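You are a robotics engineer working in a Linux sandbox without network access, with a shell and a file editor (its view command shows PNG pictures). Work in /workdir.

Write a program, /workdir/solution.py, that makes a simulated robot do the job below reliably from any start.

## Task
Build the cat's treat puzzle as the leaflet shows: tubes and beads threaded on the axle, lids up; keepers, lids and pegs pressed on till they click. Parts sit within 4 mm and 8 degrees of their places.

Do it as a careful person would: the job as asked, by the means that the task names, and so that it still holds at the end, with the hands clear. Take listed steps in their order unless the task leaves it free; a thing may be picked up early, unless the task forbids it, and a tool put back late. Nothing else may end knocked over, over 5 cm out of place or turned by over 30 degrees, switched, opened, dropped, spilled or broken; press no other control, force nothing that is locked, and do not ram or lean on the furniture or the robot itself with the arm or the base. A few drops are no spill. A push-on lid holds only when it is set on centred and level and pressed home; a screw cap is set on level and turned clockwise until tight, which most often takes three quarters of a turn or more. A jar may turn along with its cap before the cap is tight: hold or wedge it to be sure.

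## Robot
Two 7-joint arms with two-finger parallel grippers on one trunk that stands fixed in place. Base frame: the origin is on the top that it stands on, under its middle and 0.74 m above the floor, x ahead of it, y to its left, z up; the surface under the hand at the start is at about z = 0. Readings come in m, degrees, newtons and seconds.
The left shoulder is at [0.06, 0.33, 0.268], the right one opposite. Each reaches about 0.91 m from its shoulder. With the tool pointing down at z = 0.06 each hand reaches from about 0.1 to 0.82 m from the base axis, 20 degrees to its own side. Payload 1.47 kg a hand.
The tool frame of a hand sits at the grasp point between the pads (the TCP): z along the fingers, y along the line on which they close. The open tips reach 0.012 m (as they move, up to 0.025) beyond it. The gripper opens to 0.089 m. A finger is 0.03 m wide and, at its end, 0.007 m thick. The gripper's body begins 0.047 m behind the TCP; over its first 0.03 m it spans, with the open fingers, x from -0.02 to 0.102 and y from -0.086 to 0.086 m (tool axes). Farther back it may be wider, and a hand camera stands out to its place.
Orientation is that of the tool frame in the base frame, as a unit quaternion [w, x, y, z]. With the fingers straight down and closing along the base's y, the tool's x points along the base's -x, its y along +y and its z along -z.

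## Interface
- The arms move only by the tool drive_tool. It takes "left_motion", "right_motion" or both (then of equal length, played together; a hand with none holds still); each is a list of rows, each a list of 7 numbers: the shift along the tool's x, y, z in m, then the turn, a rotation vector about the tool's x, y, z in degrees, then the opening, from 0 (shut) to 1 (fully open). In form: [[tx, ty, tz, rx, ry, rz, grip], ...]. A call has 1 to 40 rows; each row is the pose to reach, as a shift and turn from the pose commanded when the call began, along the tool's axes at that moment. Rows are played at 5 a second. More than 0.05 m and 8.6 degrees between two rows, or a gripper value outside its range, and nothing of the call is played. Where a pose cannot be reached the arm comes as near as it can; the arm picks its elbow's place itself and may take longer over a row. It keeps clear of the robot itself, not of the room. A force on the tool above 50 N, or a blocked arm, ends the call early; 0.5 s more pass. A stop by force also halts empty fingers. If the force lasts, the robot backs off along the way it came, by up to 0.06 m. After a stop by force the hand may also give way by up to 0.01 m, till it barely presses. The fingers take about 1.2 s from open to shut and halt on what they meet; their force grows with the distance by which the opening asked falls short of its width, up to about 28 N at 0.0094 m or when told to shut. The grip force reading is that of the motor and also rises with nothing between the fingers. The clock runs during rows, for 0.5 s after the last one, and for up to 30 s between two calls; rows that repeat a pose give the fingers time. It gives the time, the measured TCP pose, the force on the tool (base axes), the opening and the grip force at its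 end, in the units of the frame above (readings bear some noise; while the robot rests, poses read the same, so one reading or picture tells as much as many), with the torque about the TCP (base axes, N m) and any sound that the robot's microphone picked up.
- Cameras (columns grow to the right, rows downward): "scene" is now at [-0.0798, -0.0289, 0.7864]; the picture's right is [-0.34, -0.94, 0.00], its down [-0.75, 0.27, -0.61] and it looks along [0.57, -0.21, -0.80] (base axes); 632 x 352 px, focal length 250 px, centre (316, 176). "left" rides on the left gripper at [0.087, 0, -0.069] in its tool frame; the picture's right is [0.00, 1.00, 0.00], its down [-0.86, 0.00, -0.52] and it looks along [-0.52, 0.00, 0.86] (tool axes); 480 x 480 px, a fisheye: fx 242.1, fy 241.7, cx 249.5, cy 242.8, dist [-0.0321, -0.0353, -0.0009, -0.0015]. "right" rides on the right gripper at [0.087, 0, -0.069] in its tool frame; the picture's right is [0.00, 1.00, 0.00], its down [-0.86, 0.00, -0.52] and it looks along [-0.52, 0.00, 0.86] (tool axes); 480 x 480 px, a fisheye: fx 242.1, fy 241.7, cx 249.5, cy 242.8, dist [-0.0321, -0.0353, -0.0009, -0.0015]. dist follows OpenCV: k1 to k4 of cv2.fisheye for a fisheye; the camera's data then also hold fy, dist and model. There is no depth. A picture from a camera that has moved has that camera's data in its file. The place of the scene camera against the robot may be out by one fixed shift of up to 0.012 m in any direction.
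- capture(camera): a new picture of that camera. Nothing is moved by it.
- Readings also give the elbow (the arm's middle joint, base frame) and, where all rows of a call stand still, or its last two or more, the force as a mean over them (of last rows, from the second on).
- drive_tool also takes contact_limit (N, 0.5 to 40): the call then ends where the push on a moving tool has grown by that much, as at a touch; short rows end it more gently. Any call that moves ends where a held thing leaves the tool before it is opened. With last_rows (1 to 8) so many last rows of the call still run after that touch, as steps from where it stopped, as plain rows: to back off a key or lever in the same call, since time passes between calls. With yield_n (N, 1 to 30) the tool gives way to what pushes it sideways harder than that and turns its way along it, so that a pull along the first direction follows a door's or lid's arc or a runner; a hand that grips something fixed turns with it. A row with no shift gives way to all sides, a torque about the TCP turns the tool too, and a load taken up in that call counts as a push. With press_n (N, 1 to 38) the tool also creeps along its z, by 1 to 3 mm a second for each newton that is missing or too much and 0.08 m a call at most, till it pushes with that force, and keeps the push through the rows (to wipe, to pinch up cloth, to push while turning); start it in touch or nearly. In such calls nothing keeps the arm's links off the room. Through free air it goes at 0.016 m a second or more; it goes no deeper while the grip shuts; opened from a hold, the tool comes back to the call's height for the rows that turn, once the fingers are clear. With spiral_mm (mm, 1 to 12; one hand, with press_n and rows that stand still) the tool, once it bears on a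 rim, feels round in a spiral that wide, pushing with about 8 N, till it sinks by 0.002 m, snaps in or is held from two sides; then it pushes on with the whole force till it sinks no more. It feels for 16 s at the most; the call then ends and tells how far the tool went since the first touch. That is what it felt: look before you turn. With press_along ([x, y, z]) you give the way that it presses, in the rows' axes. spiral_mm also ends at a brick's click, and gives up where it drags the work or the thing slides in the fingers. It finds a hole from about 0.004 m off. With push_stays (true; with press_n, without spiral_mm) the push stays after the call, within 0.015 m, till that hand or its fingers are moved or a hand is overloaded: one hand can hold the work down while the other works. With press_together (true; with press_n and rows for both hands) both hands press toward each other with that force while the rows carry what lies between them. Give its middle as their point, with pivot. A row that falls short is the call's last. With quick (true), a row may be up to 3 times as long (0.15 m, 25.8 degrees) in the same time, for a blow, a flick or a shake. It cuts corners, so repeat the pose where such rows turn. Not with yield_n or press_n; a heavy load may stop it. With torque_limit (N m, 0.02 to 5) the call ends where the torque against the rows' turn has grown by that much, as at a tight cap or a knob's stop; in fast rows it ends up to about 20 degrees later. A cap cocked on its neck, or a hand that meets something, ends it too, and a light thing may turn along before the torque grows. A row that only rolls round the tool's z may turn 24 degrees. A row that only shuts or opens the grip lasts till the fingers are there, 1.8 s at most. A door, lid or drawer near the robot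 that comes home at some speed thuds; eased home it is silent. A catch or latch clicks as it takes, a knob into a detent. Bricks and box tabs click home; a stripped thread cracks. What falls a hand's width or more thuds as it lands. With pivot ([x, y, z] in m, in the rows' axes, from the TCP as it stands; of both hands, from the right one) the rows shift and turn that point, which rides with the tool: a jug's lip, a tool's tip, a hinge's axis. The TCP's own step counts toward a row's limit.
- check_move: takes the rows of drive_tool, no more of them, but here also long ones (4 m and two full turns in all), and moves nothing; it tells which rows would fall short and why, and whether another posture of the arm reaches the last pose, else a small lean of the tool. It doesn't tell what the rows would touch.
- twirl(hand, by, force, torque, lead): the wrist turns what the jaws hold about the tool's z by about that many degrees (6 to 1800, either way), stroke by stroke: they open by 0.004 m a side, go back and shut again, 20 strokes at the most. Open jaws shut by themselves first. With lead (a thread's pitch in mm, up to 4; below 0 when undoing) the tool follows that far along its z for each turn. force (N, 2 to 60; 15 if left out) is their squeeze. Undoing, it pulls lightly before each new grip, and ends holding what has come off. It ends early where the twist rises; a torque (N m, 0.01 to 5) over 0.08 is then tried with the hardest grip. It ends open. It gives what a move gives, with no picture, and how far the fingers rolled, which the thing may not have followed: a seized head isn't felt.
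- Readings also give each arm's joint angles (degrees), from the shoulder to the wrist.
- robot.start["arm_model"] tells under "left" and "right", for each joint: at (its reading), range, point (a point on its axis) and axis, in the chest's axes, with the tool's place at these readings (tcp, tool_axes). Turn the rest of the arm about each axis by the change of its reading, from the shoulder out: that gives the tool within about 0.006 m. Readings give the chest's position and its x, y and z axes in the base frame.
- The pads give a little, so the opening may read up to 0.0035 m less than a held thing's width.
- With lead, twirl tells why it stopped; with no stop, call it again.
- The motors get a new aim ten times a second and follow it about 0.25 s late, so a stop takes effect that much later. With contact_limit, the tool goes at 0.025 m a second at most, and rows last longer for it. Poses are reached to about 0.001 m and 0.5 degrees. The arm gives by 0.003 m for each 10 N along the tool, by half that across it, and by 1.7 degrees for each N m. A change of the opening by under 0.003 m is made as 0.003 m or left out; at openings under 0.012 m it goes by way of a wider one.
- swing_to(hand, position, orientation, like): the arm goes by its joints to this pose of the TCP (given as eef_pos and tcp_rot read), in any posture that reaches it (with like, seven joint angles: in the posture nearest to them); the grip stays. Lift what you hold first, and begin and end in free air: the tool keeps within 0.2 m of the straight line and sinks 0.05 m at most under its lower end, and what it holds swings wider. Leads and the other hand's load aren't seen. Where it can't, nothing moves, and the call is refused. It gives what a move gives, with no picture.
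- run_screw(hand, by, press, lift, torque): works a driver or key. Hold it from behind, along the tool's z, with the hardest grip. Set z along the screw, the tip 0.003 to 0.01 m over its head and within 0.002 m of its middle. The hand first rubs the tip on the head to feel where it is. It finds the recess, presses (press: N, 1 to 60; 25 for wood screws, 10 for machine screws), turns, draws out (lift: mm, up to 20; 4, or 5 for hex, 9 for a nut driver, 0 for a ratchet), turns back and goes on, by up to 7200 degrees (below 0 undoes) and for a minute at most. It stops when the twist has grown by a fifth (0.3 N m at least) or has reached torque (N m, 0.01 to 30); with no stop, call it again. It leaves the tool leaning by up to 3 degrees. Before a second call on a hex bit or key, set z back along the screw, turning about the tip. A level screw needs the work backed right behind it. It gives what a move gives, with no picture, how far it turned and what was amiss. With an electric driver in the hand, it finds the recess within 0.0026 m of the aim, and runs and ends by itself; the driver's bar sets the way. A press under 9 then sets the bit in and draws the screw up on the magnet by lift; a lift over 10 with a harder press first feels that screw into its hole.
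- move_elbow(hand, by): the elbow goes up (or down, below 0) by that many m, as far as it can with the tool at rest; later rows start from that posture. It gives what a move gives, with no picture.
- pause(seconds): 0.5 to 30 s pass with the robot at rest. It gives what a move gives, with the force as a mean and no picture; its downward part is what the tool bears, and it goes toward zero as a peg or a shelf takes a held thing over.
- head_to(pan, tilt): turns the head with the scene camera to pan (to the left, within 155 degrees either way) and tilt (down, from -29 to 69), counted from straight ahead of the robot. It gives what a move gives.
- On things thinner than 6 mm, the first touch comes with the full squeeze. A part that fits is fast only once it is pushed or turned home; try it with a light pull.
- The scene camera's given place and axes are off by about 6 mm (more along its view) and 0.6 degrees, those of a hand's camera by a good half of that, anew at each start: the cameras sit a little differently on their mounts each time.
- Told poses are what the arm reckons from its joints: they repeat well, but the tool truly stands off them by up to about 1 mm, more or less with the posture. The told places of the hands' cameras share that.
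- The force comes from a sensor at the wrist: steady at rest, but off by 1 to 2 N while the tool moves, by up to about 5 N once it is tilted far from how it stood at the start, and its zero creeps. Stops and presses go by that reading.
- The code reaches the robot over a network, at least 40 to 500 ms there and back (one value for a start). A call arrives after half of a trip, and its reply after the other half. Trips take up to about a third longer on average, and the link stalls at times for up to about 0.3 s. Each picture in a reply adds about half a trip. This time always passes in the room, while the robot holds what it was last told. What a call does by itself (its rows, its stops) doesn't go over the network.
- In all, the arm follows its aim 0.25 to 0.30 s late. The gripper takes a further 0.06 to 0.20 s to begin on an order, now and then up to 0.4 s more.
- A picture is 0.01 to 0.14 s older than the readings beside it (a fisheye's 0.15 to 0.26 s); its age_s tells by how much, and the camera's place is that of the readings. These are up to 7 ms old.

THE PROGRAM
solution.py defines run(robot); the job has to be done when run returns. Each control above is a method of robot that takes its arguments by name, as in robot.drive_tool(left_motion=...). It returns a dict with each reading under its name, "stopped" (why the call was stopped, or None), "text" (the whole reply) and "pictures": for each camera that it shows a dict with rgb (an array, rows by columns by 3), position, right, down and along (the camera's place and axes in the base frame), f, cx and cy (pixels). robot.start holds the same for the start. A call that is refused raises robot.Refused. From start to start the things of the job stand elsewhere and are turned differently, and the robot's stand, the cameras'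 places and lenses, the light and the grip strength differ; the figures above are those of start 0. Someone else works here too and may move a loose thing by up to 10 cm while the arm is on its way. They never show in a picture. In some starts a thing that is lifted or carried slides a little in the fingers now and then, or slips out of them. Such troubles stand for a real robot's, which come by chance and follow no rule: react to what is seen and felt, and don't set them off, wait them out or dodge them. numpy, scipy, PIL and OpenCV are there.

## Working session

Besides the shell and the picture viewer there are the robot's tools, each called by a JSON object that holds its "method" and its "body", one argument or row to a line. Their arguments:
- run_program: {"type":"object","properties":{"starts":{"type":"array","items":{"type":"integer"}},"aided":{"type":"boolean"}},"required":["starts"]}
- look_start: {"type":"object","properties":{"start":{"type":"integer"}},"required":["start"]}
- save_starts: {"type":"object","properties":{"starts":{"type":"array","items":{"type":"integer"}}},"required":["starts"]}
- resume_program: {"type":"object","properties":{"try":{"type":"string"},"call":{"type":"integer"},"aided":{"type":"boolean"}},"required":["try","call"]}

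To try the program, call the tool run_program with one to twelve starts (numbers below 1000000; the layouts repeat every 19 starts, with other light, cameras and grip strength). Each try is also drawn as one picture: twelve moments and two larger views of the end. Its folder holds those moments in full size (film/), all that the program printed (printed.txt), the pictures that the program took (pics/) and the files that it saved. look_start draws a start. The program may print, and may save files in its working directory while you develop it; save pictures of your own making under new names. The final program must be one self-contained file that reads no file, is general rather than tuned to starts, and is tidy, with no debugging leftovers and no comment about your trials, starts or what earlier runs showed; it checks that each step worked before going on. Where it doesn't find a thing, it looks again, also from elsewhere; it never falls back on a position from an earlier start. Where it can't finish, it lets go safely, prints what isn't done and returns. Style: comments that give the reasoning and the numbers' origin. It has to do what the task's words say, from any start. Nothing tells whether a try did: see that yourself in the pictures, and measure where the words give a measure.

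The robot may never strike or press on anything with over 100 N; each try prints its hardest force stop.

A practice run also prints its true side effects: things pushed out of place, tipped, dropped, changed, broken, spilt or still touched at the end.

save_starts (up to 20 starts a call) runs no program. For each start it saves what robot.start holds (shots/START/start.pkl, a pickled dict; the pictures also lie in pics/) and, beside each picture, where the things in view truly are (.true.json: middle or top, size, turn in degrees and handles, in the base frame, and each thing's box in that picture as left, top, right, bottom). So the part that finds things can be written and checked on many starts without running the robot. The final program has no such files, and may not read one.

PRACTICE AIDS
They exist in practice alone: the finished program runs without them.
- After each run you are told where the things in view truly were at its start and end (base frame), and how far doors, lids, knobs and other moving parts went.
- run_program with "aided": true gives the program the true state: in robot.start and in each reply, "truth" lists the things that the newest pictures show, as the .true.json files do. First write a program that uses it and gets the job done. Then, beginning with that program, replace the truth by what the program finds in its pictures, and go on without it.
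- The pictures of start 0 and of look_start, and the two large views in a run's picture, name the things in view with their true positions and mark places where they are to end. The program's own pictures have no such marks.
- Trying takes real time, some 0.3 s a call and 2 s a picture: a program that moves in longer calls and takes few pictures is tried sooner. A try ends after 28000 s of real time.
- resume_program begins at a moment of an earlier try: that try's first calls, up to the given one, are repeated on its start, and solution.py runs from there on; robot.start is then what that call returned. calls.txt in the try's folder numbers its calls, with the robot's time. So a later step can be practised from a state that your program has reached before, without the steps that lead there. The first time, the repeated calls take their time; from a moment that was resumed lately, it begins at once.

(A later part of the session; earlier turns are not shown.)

```bash
cd /workdir/dev; ls; wc -l core.py parts.py motion.py job.py dbg.py; cat mk.sh rs.sh; cat core.py
```

```text
bak018
cal0.npy
core.py
core_old.py
dbg.py
e1.py
e2.py
e3.py
e4.py
e5.py
ed.py
extra.py
fake.py
hook.py
job.py
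job_013.py
kin.py
lib0.py
mk.sh
mont.py
motion.py
old
parts.py
rs.sh
t1.py
t2.py
t20.py
t21.py
t22.py
t23.py
t24.py
t25.py
t26.py
t27.py
t28.py
t29.py
t3.py
t30.py
t31.py
t32.py
t33.py
t34.py
t35.py
t4.py
t40.py
t41.py
t42.py
t43.py
t44.py
t45.py
t46.py
t47.py
t48.py
t49.py
t5.py
t50.py
t6.py
t7.py
t8.py
t9.py
vis.py
x.py
  389 core.py
  169 parts.py
  219 motion.py
  769 job.py
   98 dbg.py
 1644 total
#!/bin/bash
# mk.sh [extra files]: dev build
cd /workdir/dev; cat core.py parts.py motion.py job.py dbg.py "$@" > ../solution.py; python -m py_compile ../solution.py && python -m pyflakes ../solution.py 2>/dev/null | head; wc -l ../solution.py
#!/bin/bash
# rs.sh RUN STEP [more extra lines]
cd /workdir/dev; f=$(ls ../runs/$1/ck$2_c*.pkl); python - "$f" > extra.py <<'P'
import pickle,sys,json
d=pickle.load(open(sys.argv[1],'rb'))
print('RESUME=',repr(json.loads(json.dumps(d,default=lambda o:o.tolist()))))
P
[ -n "$3" ] && echo "$3" >> extra.py; ./mk.sh extra.py; echo $f
import numpy as np
import cv2
from scipy.spatial import ConvexHull
from scipy.spatial.transform import Rotation

MM = 0.001
X, Y, Z = np.eye(3)


# ---------------------------------------------------------------- geometry

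def turn(axis, degrees):
    return Rotation.from_rotvec(np.asarray(axis) * np.radians(degrees)).as_matrix()


def nearest_rotation(m):
    u, _, v = np.linalg.svd(m)
    return u @ v


def wrap(degrees, period=360.0):
    return (degrees + period / 2) % period - period / 2


def unit(v):
    return v / np.linalg.norm(v, axis=-1, keepdims=True)


class Pose:
    """A rigid placement. a * b composes two; a * points places points."""

    def __init__(self, p=(0, 0, 0), R=np.eye(3)):
        self.p, self.R = np.array(p, float), np.array(R, float)

    def __mul__(self, other):
        if isinstance(other, Pose):
            return Pose(self.p + self.R @ other.p, self.R @ other.R)
        return np.asarray(other, float) @ self.R.T + self.p

    def inverse(self):
        return Pose(-self.R.T @ self.p, self.R.T)

    def shifted(self, by):
        return Pose(self.p + by, self.R)

    def nudged(self, six):
        """Shifted and turned (rotation vector, radians) in its own axes."""
        return self * Pose(six[:3], Rotation.from_rotvec(six[3:]).as_matrix())

    @property
    def yaw(self):
        return np.degrees(np.arctan2(self.R[1, 0], self.R[0, 0]))

    @property
    def tilt(self):
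        return np.degrees(np.arccos(np.clip(self.R[2, 2], -1, 1)))


def standing(p, yaw=0.0):
    return Pose(p, turn(Z, yaw))


class Solid:
    """A convex piece of a part, from its corner points in mm."""

    def __init__(self, corners):
        self.corners = np.array(corners, float) * MM
        hull = ConvexHull(self.corners)
        self.faces = hull.equations
        self.planes = np.unique(self.faces.round(7), axis=0)
        edges = [(i, j, *np.delete(hull.simplices[i], k))
                 for i, beside in enumerate(hull.neighbors) for k, j in enumerate(beside)
                 if i < j and self.faces[i, :3] @ self.faces[j, :3] < 0.99999]
        self.edges = np.array(edges)
        self.skin = np.vstack([np.linspace(a, b, int(np.linalg.norm(b - a) / 0.006) + 2)
                               for a, b in self.corners[self.edges[:, 2:]]])

    def rim(self, eye, spacing):
        """Points on the outline as seen from eye, and the way out of it at each."""
        facing = self.faces[:, :3] @ eye + self.faces[:, 3] > 0
        edges = self.edges[facing[self.edges[:, 0]] != facing[self.edges[:, 1]]]
        a, b = self.corners[edges[:, 2]], self.corners[edges[:, 3]]
        out = unit(np.cross(a - eye, b - a))
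        out *= np.sign(((a - self.corners.mean(0)) * out).sum(1))[:, None]
        length = np.linalg.norm(b - a, axis=1)
        end = np.cumsum(length)
        at = np.arange(spacing / 2, length.sum(), spacing)
        i = np.searchsorted(end, at)
        return b[i] + (a - b)[i] * ((end[i] - at) / length[i])[:, None], out[i]

    def blocks(self, eye, points, reach=np.inf):
        """Which lines of sight from eye through points meet the solid (reach 1: before the point)."""
        height = self.planes[:, :3] @ eye + self.planes[:, 3]
        rate = (points - eye) @ self.planes[:, :3].T + 1e-12
        t = -height / rate
        enter = np.where(rate < 0, t, 0).max(1, initial=0)
        leave = np.where(rate > 0, t, reach).min(1, initial=reach)
        return enter < leave

    def distance(self, points):
        """How far the points lie outside the solid, at least; below 0 inside it."""
        return (points @ self.planes[:, :3].T + self.planes[:, 3]).max(-1)


def box(x, y, z):
    return Solid([(a, b, c) for a in x for b in y for c in z])


def lathe(profile, axis=2, at=(0, 0, 0)):
    """A round solid from (place along the axis, radius) pairs."""
    a = np.radians(np.arange(0, 360, 10))
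    rings = np.vstack([np.c_[r * np.cos(a), r * np.sin(a), np.full(len(a), h)] for h, r in profile])
    return Solid(np.roll(rings, axis - 2, axis=1) + at)


def slab(x, y, profile):
    """A plate with rounded corners, centred at plus and minus x and y, from (height, radius) pairs."""
    a = np.radians(np.linspace(0, 90, 10))
    return Solid([(i * (x + r * c), j * (y + r * s), h)
                  for c, s in zip(np.cos(a), np.sin(a)) for i in (-1, 1) for j in (-1, 1) for h, r in profile])


# ---------------------------------------------------------------- pictures

TCP_FROM_CAMERA = np.array([0, 0.039, 0.104])


class View:
    """A hand camera's fisheye picture. The camera is placed by the TCP's reading, from which its told place
    strays by a millimetre or two with the posture; mount corrects for how it sits on the hand."""

    def __init__(self, picture, hand, mount):
        self.rgb = picture["rgb"].astype(np.float32)
        axes = nearest_rotation(np.array([picture["right"], picture["down"], picture["along"]]).T)
        self.hand, self.told = hand, Pose(hand.p - axes @ TCP_FROM_CAMERA, axes)
        self.focal = np.array([picture["f"], picture["fy"]])
        self.centre = np.array([picture["cx"], picture["cy"]])
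        self.lens = np.r_[picture["dist"][::-1], 1.0]
        self.mount = mount
        self.screens = []

    @property
    def eye(self):
        return self.told.nudged(self.mount)

    def project(self, points, eye=None):
        q = (eye or self.eye).inverse() * points
        side = np.hypot(q[..., 0], q[..., 1]) + 1e-12
        angle = np.minimum(np.arctan2(side, q[..., 2]), 1.4)
        return q[..., :2] * (angle * np.polyval(self.lens, angle ** 2) / side)[..., None] * self.focal + self.centre

    def rays(self, pixels):
        q = (np.asarray(pixels, float) - self.centre) / self.focal
        bent = np.hypot(q[..., 0], q[..., 1]) + 1e-12
        angle = bent
        for _ in range(10):
            angle = bent / np.polyval(self.lens, np.minimum(angle, 1.4) ** 2)
        return np.concatenate([q * (np.sin(angle) / bent)[..., None], np.cos(angle)[..., None]], -1) @ self.eye.R.T

    def at_height(self, pixels, z):
        rays, eye = self.rays(pixels), self.eye.p
        return eye + rays * ((z - eye[2]) / np.minimum(rays[..., 2], -1e-3))[..., None]

    def sample(self, pixels):
        p = pixels.astype(np.float32).reshape(len(pixels), -1, 2)
        return cv2.remap(self.rgb, p[..., 0], p[..., 1], cv2.INTER_LINEAR).reshape(*pixels.shape[:-1], 3)

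    def shows(self, points, patch):
        """Which points lie inside the picture's circle, and not behind the hand or a part of another kind."""
        eye = self.eye
        pixels = self.project(points, eye)
        shown = (np.linalg.norm(pixels - self.centre, axis=1) < 232) & (abs(pixels - 239.5) < 235).all(1)
        for solids, pose, patches in self.screens:
            back = pose.inverse()
            for solid in () if patch in patches else solids:
                shown &= ~solid.blocks(back * eye.p, back * points, 1.0)
        return shown


def hsv(rgb):
    h = cv2.cvtColor(rgb.reshape(-1, 1, 3) / np.float32(255), cv2.COLOR_RGB2HSV).reshape(rgb.shape)
    return h[..., 0], h[..., 1], h[..., 2]


def ramp(x, low, high):
    return np.clip((x - low) / (high - low), 0, 1)


def tint(hue, spread, pale, deep):
    """A soft test for a colour: hue within spread degrees, saturation from pale (0) to deep (1), not black."""
    def test(rgb):
        h, s, v = hsv(rgb)
        return ramp(abs(wrap(h - hue)), spread + 5, spread - 5) * ramp(s, pale, deep) * ramp(v, 0.05, 0.11)
    return test


def whiteness(rgb):
    """Rises by 1 from the grey mat to white plastic, which is about 1.7 times as bright in any light."""
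    return np.log(np.maximum(rgb.min(-1), 50)) / np.log(1.7)


def magenta(rgb):
    """Red and blue against green, which neither the light's colour nor the wood's glow changes:
    about 0 for wood and mat, 0.3 for the pink cup, 0.5 to 1.2 for the purple tube."""
    r, g, b = np.moveaxis(rgb + 5, -1, 0)
    return np.log(r * b / g ** 2)


def pinkness(rgb):
    return ramp(magenta(rgb), -0.15, 0.45)


def purpleness(rgb):
    """The red beads are as high in magenta, but have no more blue than green."""
    return ramp(magenta(rgb), 0.1, 0.65) * ramp(rgb[..., 2] / (rgb[..., 1] + 5), 0.8, 1.1)


def orangeness(rgb):
    """Orange plastic has the hue of the wooden top, but is deeper and brighter: twice as much of both together."""
    h, s, v = hsv(rgb)
    return ramp(abs(wrap(h - 25)), 20, 10) * np.log(np.maximum(s * s * v / 0.08, 1)) / 0.8


def tealness(rgb):
    """0 for wood, mat and white, 1 to 2 for the base's top, a third of that for its sides."""
    return np.maximum(rgb[..., 1] - rgb[..., 0], 0) / 60


def darkness(rgb):
    return -np.log(np.maximum(rgb.max(-1), 15))


def greyness(rgb):
    """Rises by about 1 from the wooden top to steel, whatever the colour of the light."""
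    return np.log((rgb[..., 2] + 10) / (rgb[..., 0] + 10)) / 0.6


class Patch:
    """Solids that stand out in a picture by a colour. Their outline is trusted only above the height lit
    and where the solids in covers don't hide it."""

    def __init__(self, solids, colour, lit=-np.inf, covers=()):
        self.solids, self.colour, self.lit, self.covers = solids, colour, lit * MM, covers
        self.corners = np.vstack([solid.corners for solid in solids])
        self.middle = (self.corners.min(0) + self.corners.max(0)) / 2

    def outline(self, view, pose):
        """Points of the outline in the part's frame, their pixels and the outward normals there."""
        eye = pose.inverse() * view.eye.p
        spacing = 2.5 * np.linalg.norm(eye - self.middle) / view.focal[0]
        points, outs = [], []
        for solid in self.solids:
            p, out = solid.rim(eye, spacing)
            free = p[:, 2] > self.lit
            for other in self.solids:
                if other is not solid:
                    free &= ~other.blocks(eye, p + out * spacing * 0.4)
            for other in self.covers:
                free &= ~other.blocks(eye, p, 1.0)
            points.append(p[free])
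            outs.append(out[free])
        points, outs = np.vstack(points), np.vstack(outs)
        shown = view.shows(pose * points, self)
        points, outs = points[shown], outs[shown]
        pixels = view.project(pose * points)
        along = view.project(pose * (points + 1e-4 * unit(np.cross(points - eye, outs)))) - pixels
        normals = unit(along[:, ::-1] * (1, -1))
        normals *= np.sign(((view.project(pose * (points + 1e-4 * outs)) - pixels) * normals).sum(1))[:, None]
        return points, pixels, normals

    def edges(self, view, pose, reach):
        """Where the picture shows the outline, searched reach pixels to either side of the model's."""
        points, pixels, normals = self.outline(view, pose)
        if not len(points):
            return points, pixels, normals, 0
        steps = np.arange(-reach - 4, reach + 4.1, 0.5)
        line = pixels[:, None] + normals[:, None] * steps[:, None]
        aside = normals[:, None, ::-1] * (0.8, -0.8)
        strip = (view.sample(line - aside) + view.sample(line) + view.sample(line + aside)) / 3
        window = np.lib.stride_tricks.sliding_window_view
        own = window(self.colour(strip), 17, axis=1)
        colours = window(strip, 17, axis=1)
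        change = np.linalg.norm(colours[..., 5:8].mean(-1) - colours[..., 9:12].mean(-1), axis=-1)
        drop = own[..., 3:7].mean(-1) - own[..., 10:14].mean(-1)
        merit = drop * np.sqrt(change) * (1 - 0.4 * (steps[8:-8] / reach) ** 2)
        rows, best = np.arange(len(points)), merit.argmax(1)
        # Blur mixes the colours of both sides; the edge lies where the mix is even.
        profile = colours[rows, best]
        inner, outer = profile[..., 3:6].mean(-1), profile[..., 11:14].mean(-1)
        span = inner - outer
        share = ((profile[..., 5:12] - outer[..., None]) * span[..., None]).sum(1) / ((span ** 2).sum(1)[:, None] + 1)
        offset = steps[8:-8][best] + 0.5 * np.clip(share, -0.2, 1.2).sum(1) - 1.75
        seen = (drop[rows, best] > 0.3) & (np.linalg.norm(span, axis=1) > 12)
        return points[seen], (pixels + normals * offset[:, None])[seen], normals[seen], len(points)


def fit(arrange, count, reaches):
    """Lay outlines on the pictures' edges. arrange(u) gives (patch, view, pose) triples for count unknowns,
    each scaled so that 1 is a likely error. Returns u and the share of the outlines that then lies on edges."""
    u = np.zeros(count)
    for reach in reaches:
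        found = [patch.edges(view, pose, reach) for patch, view, pose in arrange(u)]

        def misses(u):
            return np.concatenate([((view.project(pose * points) - pixels) * normals).sum(1)
                                   for (_, view, pose), (points, pixels, normals, _) in zip(arrange(u), found)])
        for _ in range(4):
            miss = misses(u)
            rates = np.array([misses(u + 1e-3 * e) - miss for e in np.eye(count)]) / 1e-3
            weighted = rates / (1 + (4 * miss / reach) ** 2)
            # Errors of 0.3 px that run alike along an edge: all points together count as some 30.
            doubt = 0.3 ** 2 * max(len(miss) / 30, 1)
            u = u - np.linalg.solve(weighted @ rates.T + doubt * np.eye(count), weighted @ miss + doubt * u)
    return u, (abs(misses(u)) < 1).sum() / max(sum(edges[3] for edges in found), 12)


def refine(patches, views, pose, slack, frame=None, reaches=(7, 3, 2)):
    """The pose that fits best and how well. slack: likely errors in mm and degrees along and about
    the axes of frame, by default the room's axes at the part's middle."""
    frame = frame or Pose(pose * patches[0].middle)
    ways = np.diag(np.r_[np.multiply(slack[:3], MM), np.radians(slack[3:])])[np.flatnonzero(slack)]
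    within = frame.inverse() * pose

    def placed(u):
        return frame.nudged(u @ ways) * within

    def arrange(u):
        there = placed(u)
        return [(patch, view, there) for view in views for patch in patches]
    u, match = fit(arrange, len(ways), reaches)
    return placed(u), match


def search(patch, views, around, radius, shapes, count):
    """The count likeliest places within radius of around. shapes are poses at x = y = 0 to be tried.
    A place is likely where the part's colour fills its level cuts and stops outside them on all four sides."""
    size = np.linalg.norm(np.ptp(patch.corners, axis=0))
    cell = np.clip(size / 50, 0.0015, 0.003)

    def grid(half, z):
        line = np.arange(-round(half / cell), round(half / cell) + 1) * cell
        return np.stack(np.broadcast_arrays(line[:, None], line, z), -1)
    middle = np.r_[around[:2], 0]
    places = grid(radius + size / 2, 0) + middle
    layers, best, choice = {}, np.full(places.shape[:2], -np.inf), np.zeros(places.shape[:2], int)
    for k, shape in enumerate(shapes):
        heights = (shape * np.maximum(patch.corners, (-1, -1, patch.lit)))[:, 2]
        contrasts = []
        for z in np.unique((heights.min() + np.ptp(heights) * np.array([0.2, 0.5, 0.8])).round(3)):
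            if z not in layers:
                layers[z] = np.min([patch.colour(view.sample(view.project(places + z * Z))) for view in views], 0)
            cut = grid(size / 2 + 3 * cell, z)
            inside = np.any([solid.distance(shape.inverse() * cut) < 0 for solid in patch.solids], 0).astype(np.uint8)
            if inside.any():
                beside = cv2.dilate(inside, np.ones((5, 5))) > inside
                level = cut[..., :2] @ turn(Z, shape.yaw)[:2, :2]
                a, b = np.moveaxis(level / (abs(level[inside > 0]).max(0) + cell), -1, 0)
                sides = [beside & side for side in (a >= abs(b), -a >= abs(b), b > abs(a), -b > abs(a))]
                contrasts.append([cv2.filter2D(layers[z], -1, inside / inside.sum() - side / max(side.sum(), 1))
                                  for side in sides])
        score = 1 - np.exp(-3 * np.mean(contrasts, 0)).mean(0)
        choice[score > best] = k
        best = np.maximum(best, score)
    peaks = (best == cv2.dilate(best, np.ones((9, 9)))) & (best > 0.1) & (np.linalg.norm(places - middle, axis=-1) < radius)
    order = np.argsort(-best[peaks])[:count]
    return [shapes[k].shifted(p) for k, p in zip(choice[peaks][order], places[peaks][order])]


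def trace(views, around, radius, yaws, cell):
    """The axle by its highlight, a bright line 235 mm long at the height of around.
    Returns its pose and how well the line shows (about 1 for the axle, up to 0.6 for other bright edges)."""
    length, flank = int(0.235 / cell) | 1, round(0.0075 / cell)
    along = np.arange(-round(radius / cell) - length // 2, round(radius / cell) + length // 2 + 1) * cell
    across = np.arange(-round(radius / cell) - flank, round(radius / cell) + flank + 1) * cell
    level = np.stack(np.broadcast_arrays(along, across[:, None], 0.0), -1)
    best = None, -np.inf
    for yaw in yaws:
        places = standing(around, yaw) * level
        ridges = []
        for view in views:
            bright = cv2.blur(whiteness(view.sample(view.project(places))), (3, int(0.004 / cell) | 1))
            ridges.append(bright[flank:-flank] - np.maximum(bright[2 * flank:], bright[:-2 * flank]))
        # The cap keeps the brightest stretch from outvoting the dimmer ends; the near end, to be gripped, counts most.
        ridge = np.tanh(np.maximum(np.min(ridges, 0), 0) / 0.35)
        score = cv2.filter2D(ridge, -1, np.linspace(1.3, 0.7, length)[None] / length)[:, length // 2:-(length // 2)]
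        i, j = np.unravel_index(score.argmax(), score.shape)
        if score[i, j] > best[1]:
            best = standing(places[i + flank, j + length // 2], yaw), score[i, j]
    return best
```

```bash
cd /workdir/dev; cat parts.py motion.py
```

```text
# ---------------------------------------------------------------- the kit
# Sizes in mm, as measured on the parts. A part's origin is the middle of its foot, z up; the fingers close along y.

TOP, MAT, PLATE_TOP = 0.0, 0.008, 0.015
WOOD, TEAL = tint(26, 20, 0.15, 0.3), tint(175, 22, 0.12, 0.28)


class Part:
    """A kind of part in one way of resting. It looks the same when turned by period degrees (0: by any angle).
    The fingers hold it width wide, with the TCP at pinch (or as low as their tips allow) and at one of the pitches."""

    def __init__(self, name, solids, patches, width=0, pinch=(0, 0, 0), pitches=(0, -15, -30), period=180):
        self.name, self.solids, self.patches, self.period = name, solids, patches, period
        self.width, self.pinch, self.pitches = width * MM, np.array(pinch) * MM, pitches
        skin = np.vstack([solid.skin for solid in solids])
        self.skin = skin[np.unique((skin / 0.004).round(), axis=0, return_index=True)[1]]
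        self.height = skin[:, 2].max()
        self.kind, self.attitudes = self, [self]
        self.righted = self.tip = None

    def tipped(self, width, yaw=0, by=90, patches=None, period=360, **grip):
        """The part fallen over: turned by yaw, then tipped towards x. Tipping it back about y rights it."""
        spun = Pose(R=turn(Y, by) @ turn(Z, yaw))
        corners = spun * np.vstack([solid.corners for solid in self.solids])
        tip = spun.shifted(-corners.min(0) - np.ptp(corners, axis=0) * (0.5, 0.5, 0))
        solids = [Solid(tip * solid.corners / MM) for solid in self.solids]
        part = Part(self.name, solids, patches or [Patch(solids, self.patches[0].colour)], width, period=period, **grip)
        part.kind, part.righted, part.tip = self.kind, self, tip
        self.kind.attitudes.append(part)
        return part

    def find(self, views, around, radius, count):
        """Parts that rest this way, in pictures from two sides: poses and matches, the best first."""
        yaws = range(0, self.period or 1, 15)
        found = []
        for guess in search(self.patches[0], views, around, radius, [standing(MAT * Z, yaw) for yaw in yaws], count):
            tries = [refine(self.patches, views, standing(guess.p, guess.yaw + by), (4, 4, 5, 0, 0, 20 if self.period else 0))
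                     for by in range(0, self.period or 1, 20)]
            pose = max(tries, key=lambda fitted: fitted[1])[0]
            found.append(refine(self.patches, views, standing([*pose.p[:2], self.ground(views, pose)], pose.yaw),
                                (3, 3, 0, 0, 0, 20 if self.period else 0), reaches=(4, 2)))
        return sorted(found, key=lambda fitted: -fitted[1])

    def ground(self, views, pose):
        """The height of what lies under it, told by the colour 5 mm around it."""
        a = np.radians(np.arange(0, 360, 10))
        ring = np.c_[np.cos(a), np.sin(a), 0 * a]
        ring *= (self.skin.max(0) + 0.005) / abs(ring).max(1)[:, None]
        colours = []
        for view in views:
            hidden = [solid.blocks(pose.inverse() * view.eye.p, ring) for solid in self.solids]
            colours += list(view.sample(view.project(standing([*pose.p[:2], MAT], pose.yaw) * ring))[~np.any(hidden, 0)])
        colours = np.array(colours or [(0, 0, 0)], np.float32)
        return TOP if WOOD(colours).mean() > 0.7 else PLATE_TOP if TEAL(colours).mean() > 0.5 else MAT

    def check(self, view, pose):
        """A resting part's pose and match in a picture from close by."""
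        return refine(self.patches, [view], pose, (4, 4, 0, 0, 0, 4 if self.period else 0), reaches=(9, 4, 2))

    def clear_of_floor(self, hold):
        """A pose of the hand in the part's frame, raised until the fingertips are 1.5 mm above the floor."""
        return hold.shifted(max(0, 0.0015 - (hold * fingertips(self.width))[:, 2].min()) * Z)

    def hold(self, yaw, pitch):
        return self.clear_of_floor(tool(turn(Z, yaw if self.period < 360 else 0) @ self.pinch, yaw, pitch))

    def turning_holds(self):
        """Holds for righting it. Near the top the hand can lean by 30 degrees to the camera's side and by 70 to the
        other; so it takes the part leaning one way and sets it down leaning the other."""
        holds = [self.tip * self.clear_of_floor(self.tip.inverse() * self.hold(0, pitch)) for pitch in (30, 20)]
        return [standing((0, 0, 0), yaw) * hold for hold in holds for yaw in range(0, 360, self.period or 30)]


class Rod(Part):
    """The axle, its line at height line above its origin. Steel mirrors the wood, so only its highlight stands out:
    7 mm wide, 2.5 mm above its line, 2 mm short of its ends. The patch is that at the tip."""

    def __init__(self, line, **grip):
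        tip = Patch([lathe([(80, 3.4), (115.5, 3.4)], 0, (0, 0, line + 2.5))], greyness,
                    covers=[lathe([(70, 7), (92, 7)], 0, (0, 0, line))])
        super().__init__("axle", [lathe([(-117.5, 5), (117.5, 5)], 0, (0, 0, line))], [tip], width=10, **grip)
        self.line = line * MM * Z

    def find(self, views, around, radius, count):
        pose, _ = trace(views, self.line + (*around[:2], MAT), radius, np.arange(-90, 90, 2.0), 0.003)
        pose.p[2] = self.ground(views, pose.shifted(-self.line)) + self.line[2]
        pose, match = trace(views, pose.p, 0.015, pose.yaw + np.arange(-2, 2.1, 0.4), 0.001)
        return [(pose.shifted(-self.line), match)]

    def check(self, view, pose):
        pose, match = trace([view], pose.p + self.line, 0.012, pose.yaw + np.arange(-2, 2.1, 0.25), 0.0007)
        return pose.shifted(-self.line), match


def disc(axis, at, radius):
    return lathe([(0, radius), (0.1, radius)], axis, at)


def plain(name, solids, colour, **grip):
    return Part(name, solids, [Patch(solids, colour)], **grip)


def tube(x=0):
    """x runs along the hubs."""
    return [lathe([(0, 18.5), (3, 19.7), (88, 19.8)], at=(x, 0, 0)), lathe([(x - 28, 8.8), (x + 28, 8.8)], 0, HUB / MM)]


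def train():
    """The axle with its tubes and beads pushed together, as one part. Its origin is the green tube's."""
    tubes = {part: tube(75 * place) for part, place in TUBES.items()}
    solids = sum(tubes.values(), [lathe([(-117.5, 5), (117.5, 5)], 0, HUB / MM)])
    solids += [lathe([(x - 9.5, 9.2), (x + 9.5, 9.2)], 0, HUB / MM) for x in (-37.5, 37.5)]
    patches = [Patch(own, part.patches[0].colour, covers=[solid for solid in solids[1:] if solid not in own])
               for part, own in tubes.items()]
    return Part("threaded axle", solids, patches, width=40, pinch=(0, 0, 56), pitches=(0,), period=360)


HUB = np.array([0, 0, 64.4]) * MM
SOCKETS = [box((x - 12, x + 12), (26, 74), (15, 41)) for x in (-115.5, 115.5)]
# The plate's sides fade into their shadow, so only its top face is traced.
BASE = Part("base", [slab(120, 70, [(0, 30), (15, 30)])] + SOCKETS,
            [Patch([slab(120, 70, [(13.6, 30), (15, 28.6)])], tealness, covers=SOCKETS)])
POST = box((-20, 20), (-8, 8), (0, 128))
UPRIGHT = Part("upright", [POST], [Patch([POST], whiteness, lit=8)], width=16, pinch=(0, 0, 100))
KEEPER = plain("keeper", [box((-11.3, 11.3), (-23.3, 23.3), (0, 14.5))], tint(224, 20, 0.32, 0.48), width=47)
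LID = Part("lid", [lathe([(0, 23), (13, 23)])],
           [Patch([lathe([(11.8, 23), (13, 23)])], whiteness),
            Patch([disc(2, (x, 0, 13), 4.6) for x in (-8.7, 8.7)], darkness)], width=46)
PEG = plain("peg", [lathe([(0, 9.85), (12, 10.45), (30, 9.5), (44, 6.4)])], tint(49, 13, 0.42, 0.58), width=21, period=0)
BEAD = plain("bead", [lathe([(0, 9.2), (19, 9.2)])], tint(1, 12, 0.28, 0.44),
             width=18.4, pinch=(-7, 0, 0), pitches=(-45,), period=0)
CUP = plain("cup", [lathe([(0, 21.2), (6, 21.2)]), lathe([(6, 21.2), (34.5, 28)])], pinkness,
            width=55.5, pinch=(0, 0, 31), period=0)
ORANGE, GREEN, PURPLE = (plain(name + " tube", tube(), colour, width=40, pinch=(0, 0, 56)) for name, colour in
                         (("orange", orangeness), ("green", tint(95, 28, 0.28, 0.44)), ("purple", purpleness)))
TUBES = {GREEN: 0, ORANGE: -1, PURPLE: 1}
TRAIN = train()
AXLE = Rod(15, pinch=(-117.5, 0, 15), pitches=(-30,))
STRAY_AXLE = Rod(5)
STRAY_AXLE.kind = AXLE
AXLE.attitudes.append(STRAY_AXLE)
# What stays on the mats: the uprights' holders and the axle's cradles.
STANDS = {UPRIGHT: [box((-24, 24), (-12, 12), (0, 15))], AXLE: [box((x - 5, x + 5), (-9, 9), (0, 18)) for x in (-70, 70)]}

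# The ways in which a part may come to rest when it is dropped.
for _tube in TUBES:
    _tube.tipped(56, yaw=90, pinch=(20.4, 0, 20))
PEG.tipped(21)
CUP.tipped(55.5, by=79, pinch=(14, 0, 27)).tipped(55.5, by=101, period=0)
LID.tipped(46).tipped(46, period=180, patches=[
    LID.patches[0], Patch([disc(2, (x, 0, 2.5), 4.6) for x in (-8.7, 8.7)], darkness)])
KEEPER.tipped(22.6, yaw=90)
KEEPER.tipped(47).tipped(47, period=180, patches=[
    KEEPER.patches[0], Patch([box((-8.5, 8.5), (-20.5, 20.5), (14.4, 14.5))], darkness)])
UPRIGHT.tipped(16, pinch=(36, 0, 20))
# An upright on its head has the outline of one on its foot; only the look for its pocket tells.
UPENDED = UPRIGHT.tipped(40, yaw=90, pinch=(36, 0, 0)).tipped(40, period=180, pinch=(0, 0, 100))
UPRIGHT.attitudes.remove(UPENDED)
# A bead on its side is threaded as it lies.
LYING_BEAD = BEAD.tipped(18.4, period=180, pinch=(-7, 0, 0))
LYING_BEAD.righted = None

# A frame at the axle's free end, x pointing back along it.
AXLE_TIP = Pose(AXLE.line + 0.1175 * X, turn(Z, 180))
# What is threaded: a frame in the middle of the bore, x along it, and the bore's length.
BORES = {**{part: (Pose(HUB), 0.056) for part in TUBES},
         BEAD: (Pose(0.0095 * Z, turn(Z, 180) @ turn(Y, 90)), 0.019), LYING_BEAD: (Pose(0.0092 * Z), 0.019)}


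# ---------------------------------------------------------------- the hands

FULL_OPENING = 0.0887
DOWN = np.diag([1.0, -1.0, -1.0])
# The hand camera's place and line of sight in the tool's frame; pitched by OVERHEAD it looks straight down.
CAMERA, SIGHT, OVERHEAD = np.array([0.087, 0, -0.069]), unit(np.array([-0.52, 0, 0.855])), -31


class Mishap(Exception):
    """Something went wrong that another attempt may put right."""


def tool(p, yaw, pitch=0.0):
    """A hand pointing down, its camera side towards yaw; pitch leans the fingers away from the camera."""
    return Pose(p, turn(Z, yaw) @ turn(Y, pitch) @ DOWN)


def looking(at, distance, yaw, pitch=OVERHEAD):
    R = tool(at, yaw, pitch).R
    return Pose(at - R @ (SIGHT * distance + CAMERA), R)


def heading(pose):
    """The yaw of tool(), read from the line on which the fingers close."""
    return np.degrees(np.arctan2(pose.R[0, 1], -pose.R[1, 1]))


def fingertips(opening):
    """The fingers' four end corners. They swing on links 55 mm long: 12 mm beyond the TCP when open, 24 when shut."""
    reach = np.sqrt(0.055 ** 2 - (opening / 2 - 0.0089) ** 2) - 0.030
    return np.array([(x, y * opening / 2, reach) for x in (-0.015, 0.015) for y in (-1, 1)])


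def hand_shape(opening):
    """Body, fingers and knuckles in the tool's frame, a little larger than they look from the camera."""
    inner, end = opening / 2 / MM + 1.2, fingertips(opening)[0, 2] / MM
    solids = [box((-25, 35), (-70, 70), (-75, -49))]
    for side in (-1, 1):
        solids.append(Solid([(x, side * (inner + y), end + z) for x in (-17, 17)
                             for y, z in ((0, 1), (7, 1), (12, -20), (15, -45), (0, -60))]))
        solids.append(Solid([(x, side * y, z) for x in (-19, 19)
                             for y, z in ((inner, end - 36), (inner + 18, end - 36), (inner + 42, -50), (5, -55))]))
    return solids


OPEN_FINGERS = Patch([box((-13.6, 15.3), (side * 44.35, side * 52), (-26, 10)) for side in (-1, 1)], darkness, lit=-10)
CAMERA_AND_WRIST = [box((35, 102), (-30, 30), (-110, -47)), box((-30, 35), (-55, 55), (-110, -75)),
                    lathe([(-240, 48), (-110, 48)])]


class Hand:
    def __init__(self, robot, side, rest):
        self.robot, self.side, self.rest = robot, side, rest
        self.model = robot.start["arm_model"][side]
        self.chest = np.array(robot.start["chest position"])
        self.shoulder = self.chest + self.model["point"][1]
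        self.mount = np.zeros(6)
        self.load, self.in_hand, self.clicked = None, None, False
        self.read(robot.start)
        self.opening = min(self.width, FULL_OPENING)
        self.aim = self.pose

    def read(self, reply):
        w, *xyz = reply[self.side + "_tcp_rot"]
        self.pose = Pose(reply[self.side + "_eef_pos"], Rotation.from_quat([*xyz, w]).as_matrix())
        self.force = np.array(reply[self.side + "_wrist_force"])
        self.width = reply[self.side + "_gripper_width"]
        self.elbow = np.array(reply[self.side + "_elbow"])
        # Passing over the shoulder can leave its first and third joints half a turn round, near the first one's stop.
        self.twisted = abs(reply[self.side + "_joint angles"][2]) > 80
        self.reply = reply
        self.clicked |= reply.get("heard") == "snap"
        if self.load:
            self.load.pose = self.pose * self.in_hand
            # The pads give by up to 3.5 mm, so only a narrower reading means that the part is gone.
            if self.width < self.load.part.width - 0.006 or "left the tool" in (reply["stopped"] or ""):
                lost, self.load = self.load, None
                lost.known = False
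                raise Mishap(f"the {lost.part.name} slipped out of the fingers")
        return reply

    def shape(self, opening=None):
        return hand_shape(opening or max(self.width, self.opening)) + CAMERA_AND_WRIST

    def calm(self):
        """The arm creeps on after a move, and a picture is up to 0.26 s older than the place it is given."""
        self.read(self.robot.pause(seconds=0.7))

    def picture(self):
        view = View(self.robot.capture(camera=self.side)["pictures"][self.side], self.pose, self.mount)
        view.screens.append((hand_shape(self.width), self.pose, [OPEN_FINGERS]))
        return view

    def kinematics(self, joints):
        """The tool's pose, and each joint's point and axis, at these joint angles."""
        chain, points, axes = Pose(self.chest), [], []
        for point, axis, by in zip(self.model["point"], self.model["axis"], joints - self.model["at"]):
            points.append(chain * point)
            axes.append(chain.R @ axis)
            spin = turn(unit(np.array(axis)), by)
            chain = chain * Pose(point - spin @ point, spin)
        hand = Pose(self.model["tcp"], nearest_rotation(np.array(self.model["tool_axes"]).T))
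        return chain * hand, np.array(points), np.array(axes)

    def elbow_up(self, goal):
        """Joint angles for goal with the elbow high (third joint straight), and how far they miss it."""
        joints = np.array([0.0, 10, 0, 90, 0, 80, 0])
        low, high = np.array(self.model["range"]).T
        moving = [0, 1, 3, 4, 5, 6]
        for _ in range(60):
            pose, points, axes = self.kinematics(joints)
            miss = np.r_[goal.p - pose.p, 0.3 * Rotation.from_matrix(goal.R @ pose.R.T).as_rotvec()]
            if np.linalg.norm(miss) < 1e-4:
                break
            rates = np.r_[np.cross(axes, pose.p - points).T, 0.3 * axes.T][:, moving]
            step = np.linalg.solve(rates.T @ rates + 2e-4 * np.eye(6), rates.T @ miss)
            joints[moving] += np.degrees(step) * min(1, 0.3 / abs(step).max())
            joints = np.clip(joints, low, high)
        return joints, np.linalg.norm(miss)

    def reaches(self, goal):
        """With 15 mm to spare, and short of the ends of the elbow's and the wrist's ranges."""
        joints, miss = self.elbow_up(goal.shifted(0.015 * unit((goal.p - self.shoulder) * (1, 1, 0))))
        return miss < 5e-4 and joints[3] < 170 and abs(joints[6]) < 160

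    def nearest(self, pose):
        """pose, drawn towards the middle of the arm's range until it is in reach."""
        for _ in range(20):
            if self.reaches(pose):
                break
            pose = pose.shifted(0.02 * unit((self.shoulder + 0.4 * X - pose.p) * (1, 1, 0)))
        return pose

    def roll(self, pose):
        """The heading, counted from the direction in which the arm reaches out."""
        x, y, _ = pose.p - self.shoulder
        return wrap(heading(pose) - np.degrees(np.arctan2(y, x)))

    def bearing(self, pose):
        """The heading, counted so that it never jumps within the wrist's range."""
        x, y, _ = pose.p - self.shoulder
        return np.degrees(np.arctan2(y, x)) + self.roll(pose)

    def path(self, start, goal, step):
        """Poses on a straight line. The hand turns about the vertical, which keeps a load upright. Where its pitch
        changes anyway, it rolls about itself instead, which keeps the wrist from swinging out of reach."""
        by = self.bearing(goal) - self.bearing(start)
        lean = Rotation.from_matrix(goal.R @ start.R.T @ turn(Z, -by)).as_rotvec(degrees=True)
        if np.linalg.norm(lean) < 10:
            def turned(k):
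                return turn(Z, by * (k - 1)) @ turn(lean, k) @ turn(Z, by) @ start.R
        else:
            lean = Rotation.from_matrix(goal.R @ turn(Z, by) @ start.R.T).as_rotvec(degrees=True)

            def turned(k):
                return turn(lean, k) @ start.R @ turn(Z, -by * k)
        swept = Rotation.from_matrix([turned(k + 0.01) @ turned(k).T for k in (0, 0.5, 1)]).magnitude().max() / 0.01
        count = int(max(1, np.ceil(np.linalg.norm(goal.p - start.p) / step), np.ceil(np.degrees(swept) / 8)))
        return [Pose(start.p + (goal.p - start.p) * k, turned(k)) for k in np.arange(1, count + 1) / count]

    def drive(self, poses, **options):
        rows = [self.aim.inverse() * pose for pose in poses]
        rows = [[*row.p, *Rotation.from_matrix(row.R).as_rotvec(degrees=True), self.opening / FULL_OPENING] for row in rows]
        self.aim = poses[-1]
        return self.read(self.robot.drive_tool(**{self.side + "_motion": np.array(rows).tolist()}, **options))

    def head_for(self, *goals, step=None):
        """Through free air; returns whether the hand got there. Each goal is held for a row, so that no corner is cut."""
        step = step or (0.03 if self.load else 0.045)
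        poses = [self.pose]
        for goal in goals:
            poses += self.path(poses[-1], goal, step) + [goal]
        self.aim = self.pose
        for first in range(1, len(poses), 40):
            if self.drive(poses[first:first + 40])["stopped"]:
                raise Mishap(f"the {self.side} arm was stopped on its way")
        miss = self.pose.inverse() * goals[-1]
        return np.linalg.norm(miss.p) < 0.006 and Rotation.from_matrix(miss.R).magnitude() < 0.05

    def move(self, *goals, step=None):
        if not self.head_for(*goals, step=step):
            raise Mishap(f"the {self.side} arm fell short")

    def touch(self, goal, step=0.003):
        """Slowly towards goal. Returns how far short of it the hand met something."""
        self.aim = self.pose
        way = unit(goal.p - self.pose.p)
        self.drive(self.path(self.pose, goal, max(step, np.linalg.norm(goal.p - self.pose.p) / 38)) + [goal], contact_limit=4)
        self.aim = self.pose
        return (goal.p - self.pose.p) @ way

    def steer(self, aim):
        """A step in touch with something, where the arm stays behind its aim. The last rows give a mean force."""
        self.drive(self.path(self.aim, aim, 0.004) + [aim] * 2)

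    def grip(self, opening):
        self.opening = opening
        self.drive([self.aim] * 2)

    def swing(self, goal):
        x, y, z, w = Rotation.from_matrix(goal.R).as_quat()
        self.read(self.robot.swing_to(hand=self.side, position=goal.p.tolist(), orientation=[w, x, y, z],
                                      like=self.elbow_up(goal)[0].tolist()))
        self.aim = self.pose

    def straighten(self):
        """Back to the posture with the elbow high. The hand strays on the way, so this is done well above everything."""
        x, y, z = self.pose.p
        high = self.nearest(Pose((max(x, 0.48), y, 0.33), self.pose.R))
        self.head_for(self.pose.shifted(max(0.3 - z, 0) * Z), high)
        self.swing(high)

    def raise_elbow(self):
        """Left to itself the elbow sinks sideways, which makes the arm soft and brings it near the easel."""
        sunk = self.kinematics(self.elbow_up(self.pose)[0])[1][3, 2] - self.elbow[2]
        if sunk > 0.02:
            self.read(self.robot.move_elbow(hand=self.side, by=float(sunk)))
```

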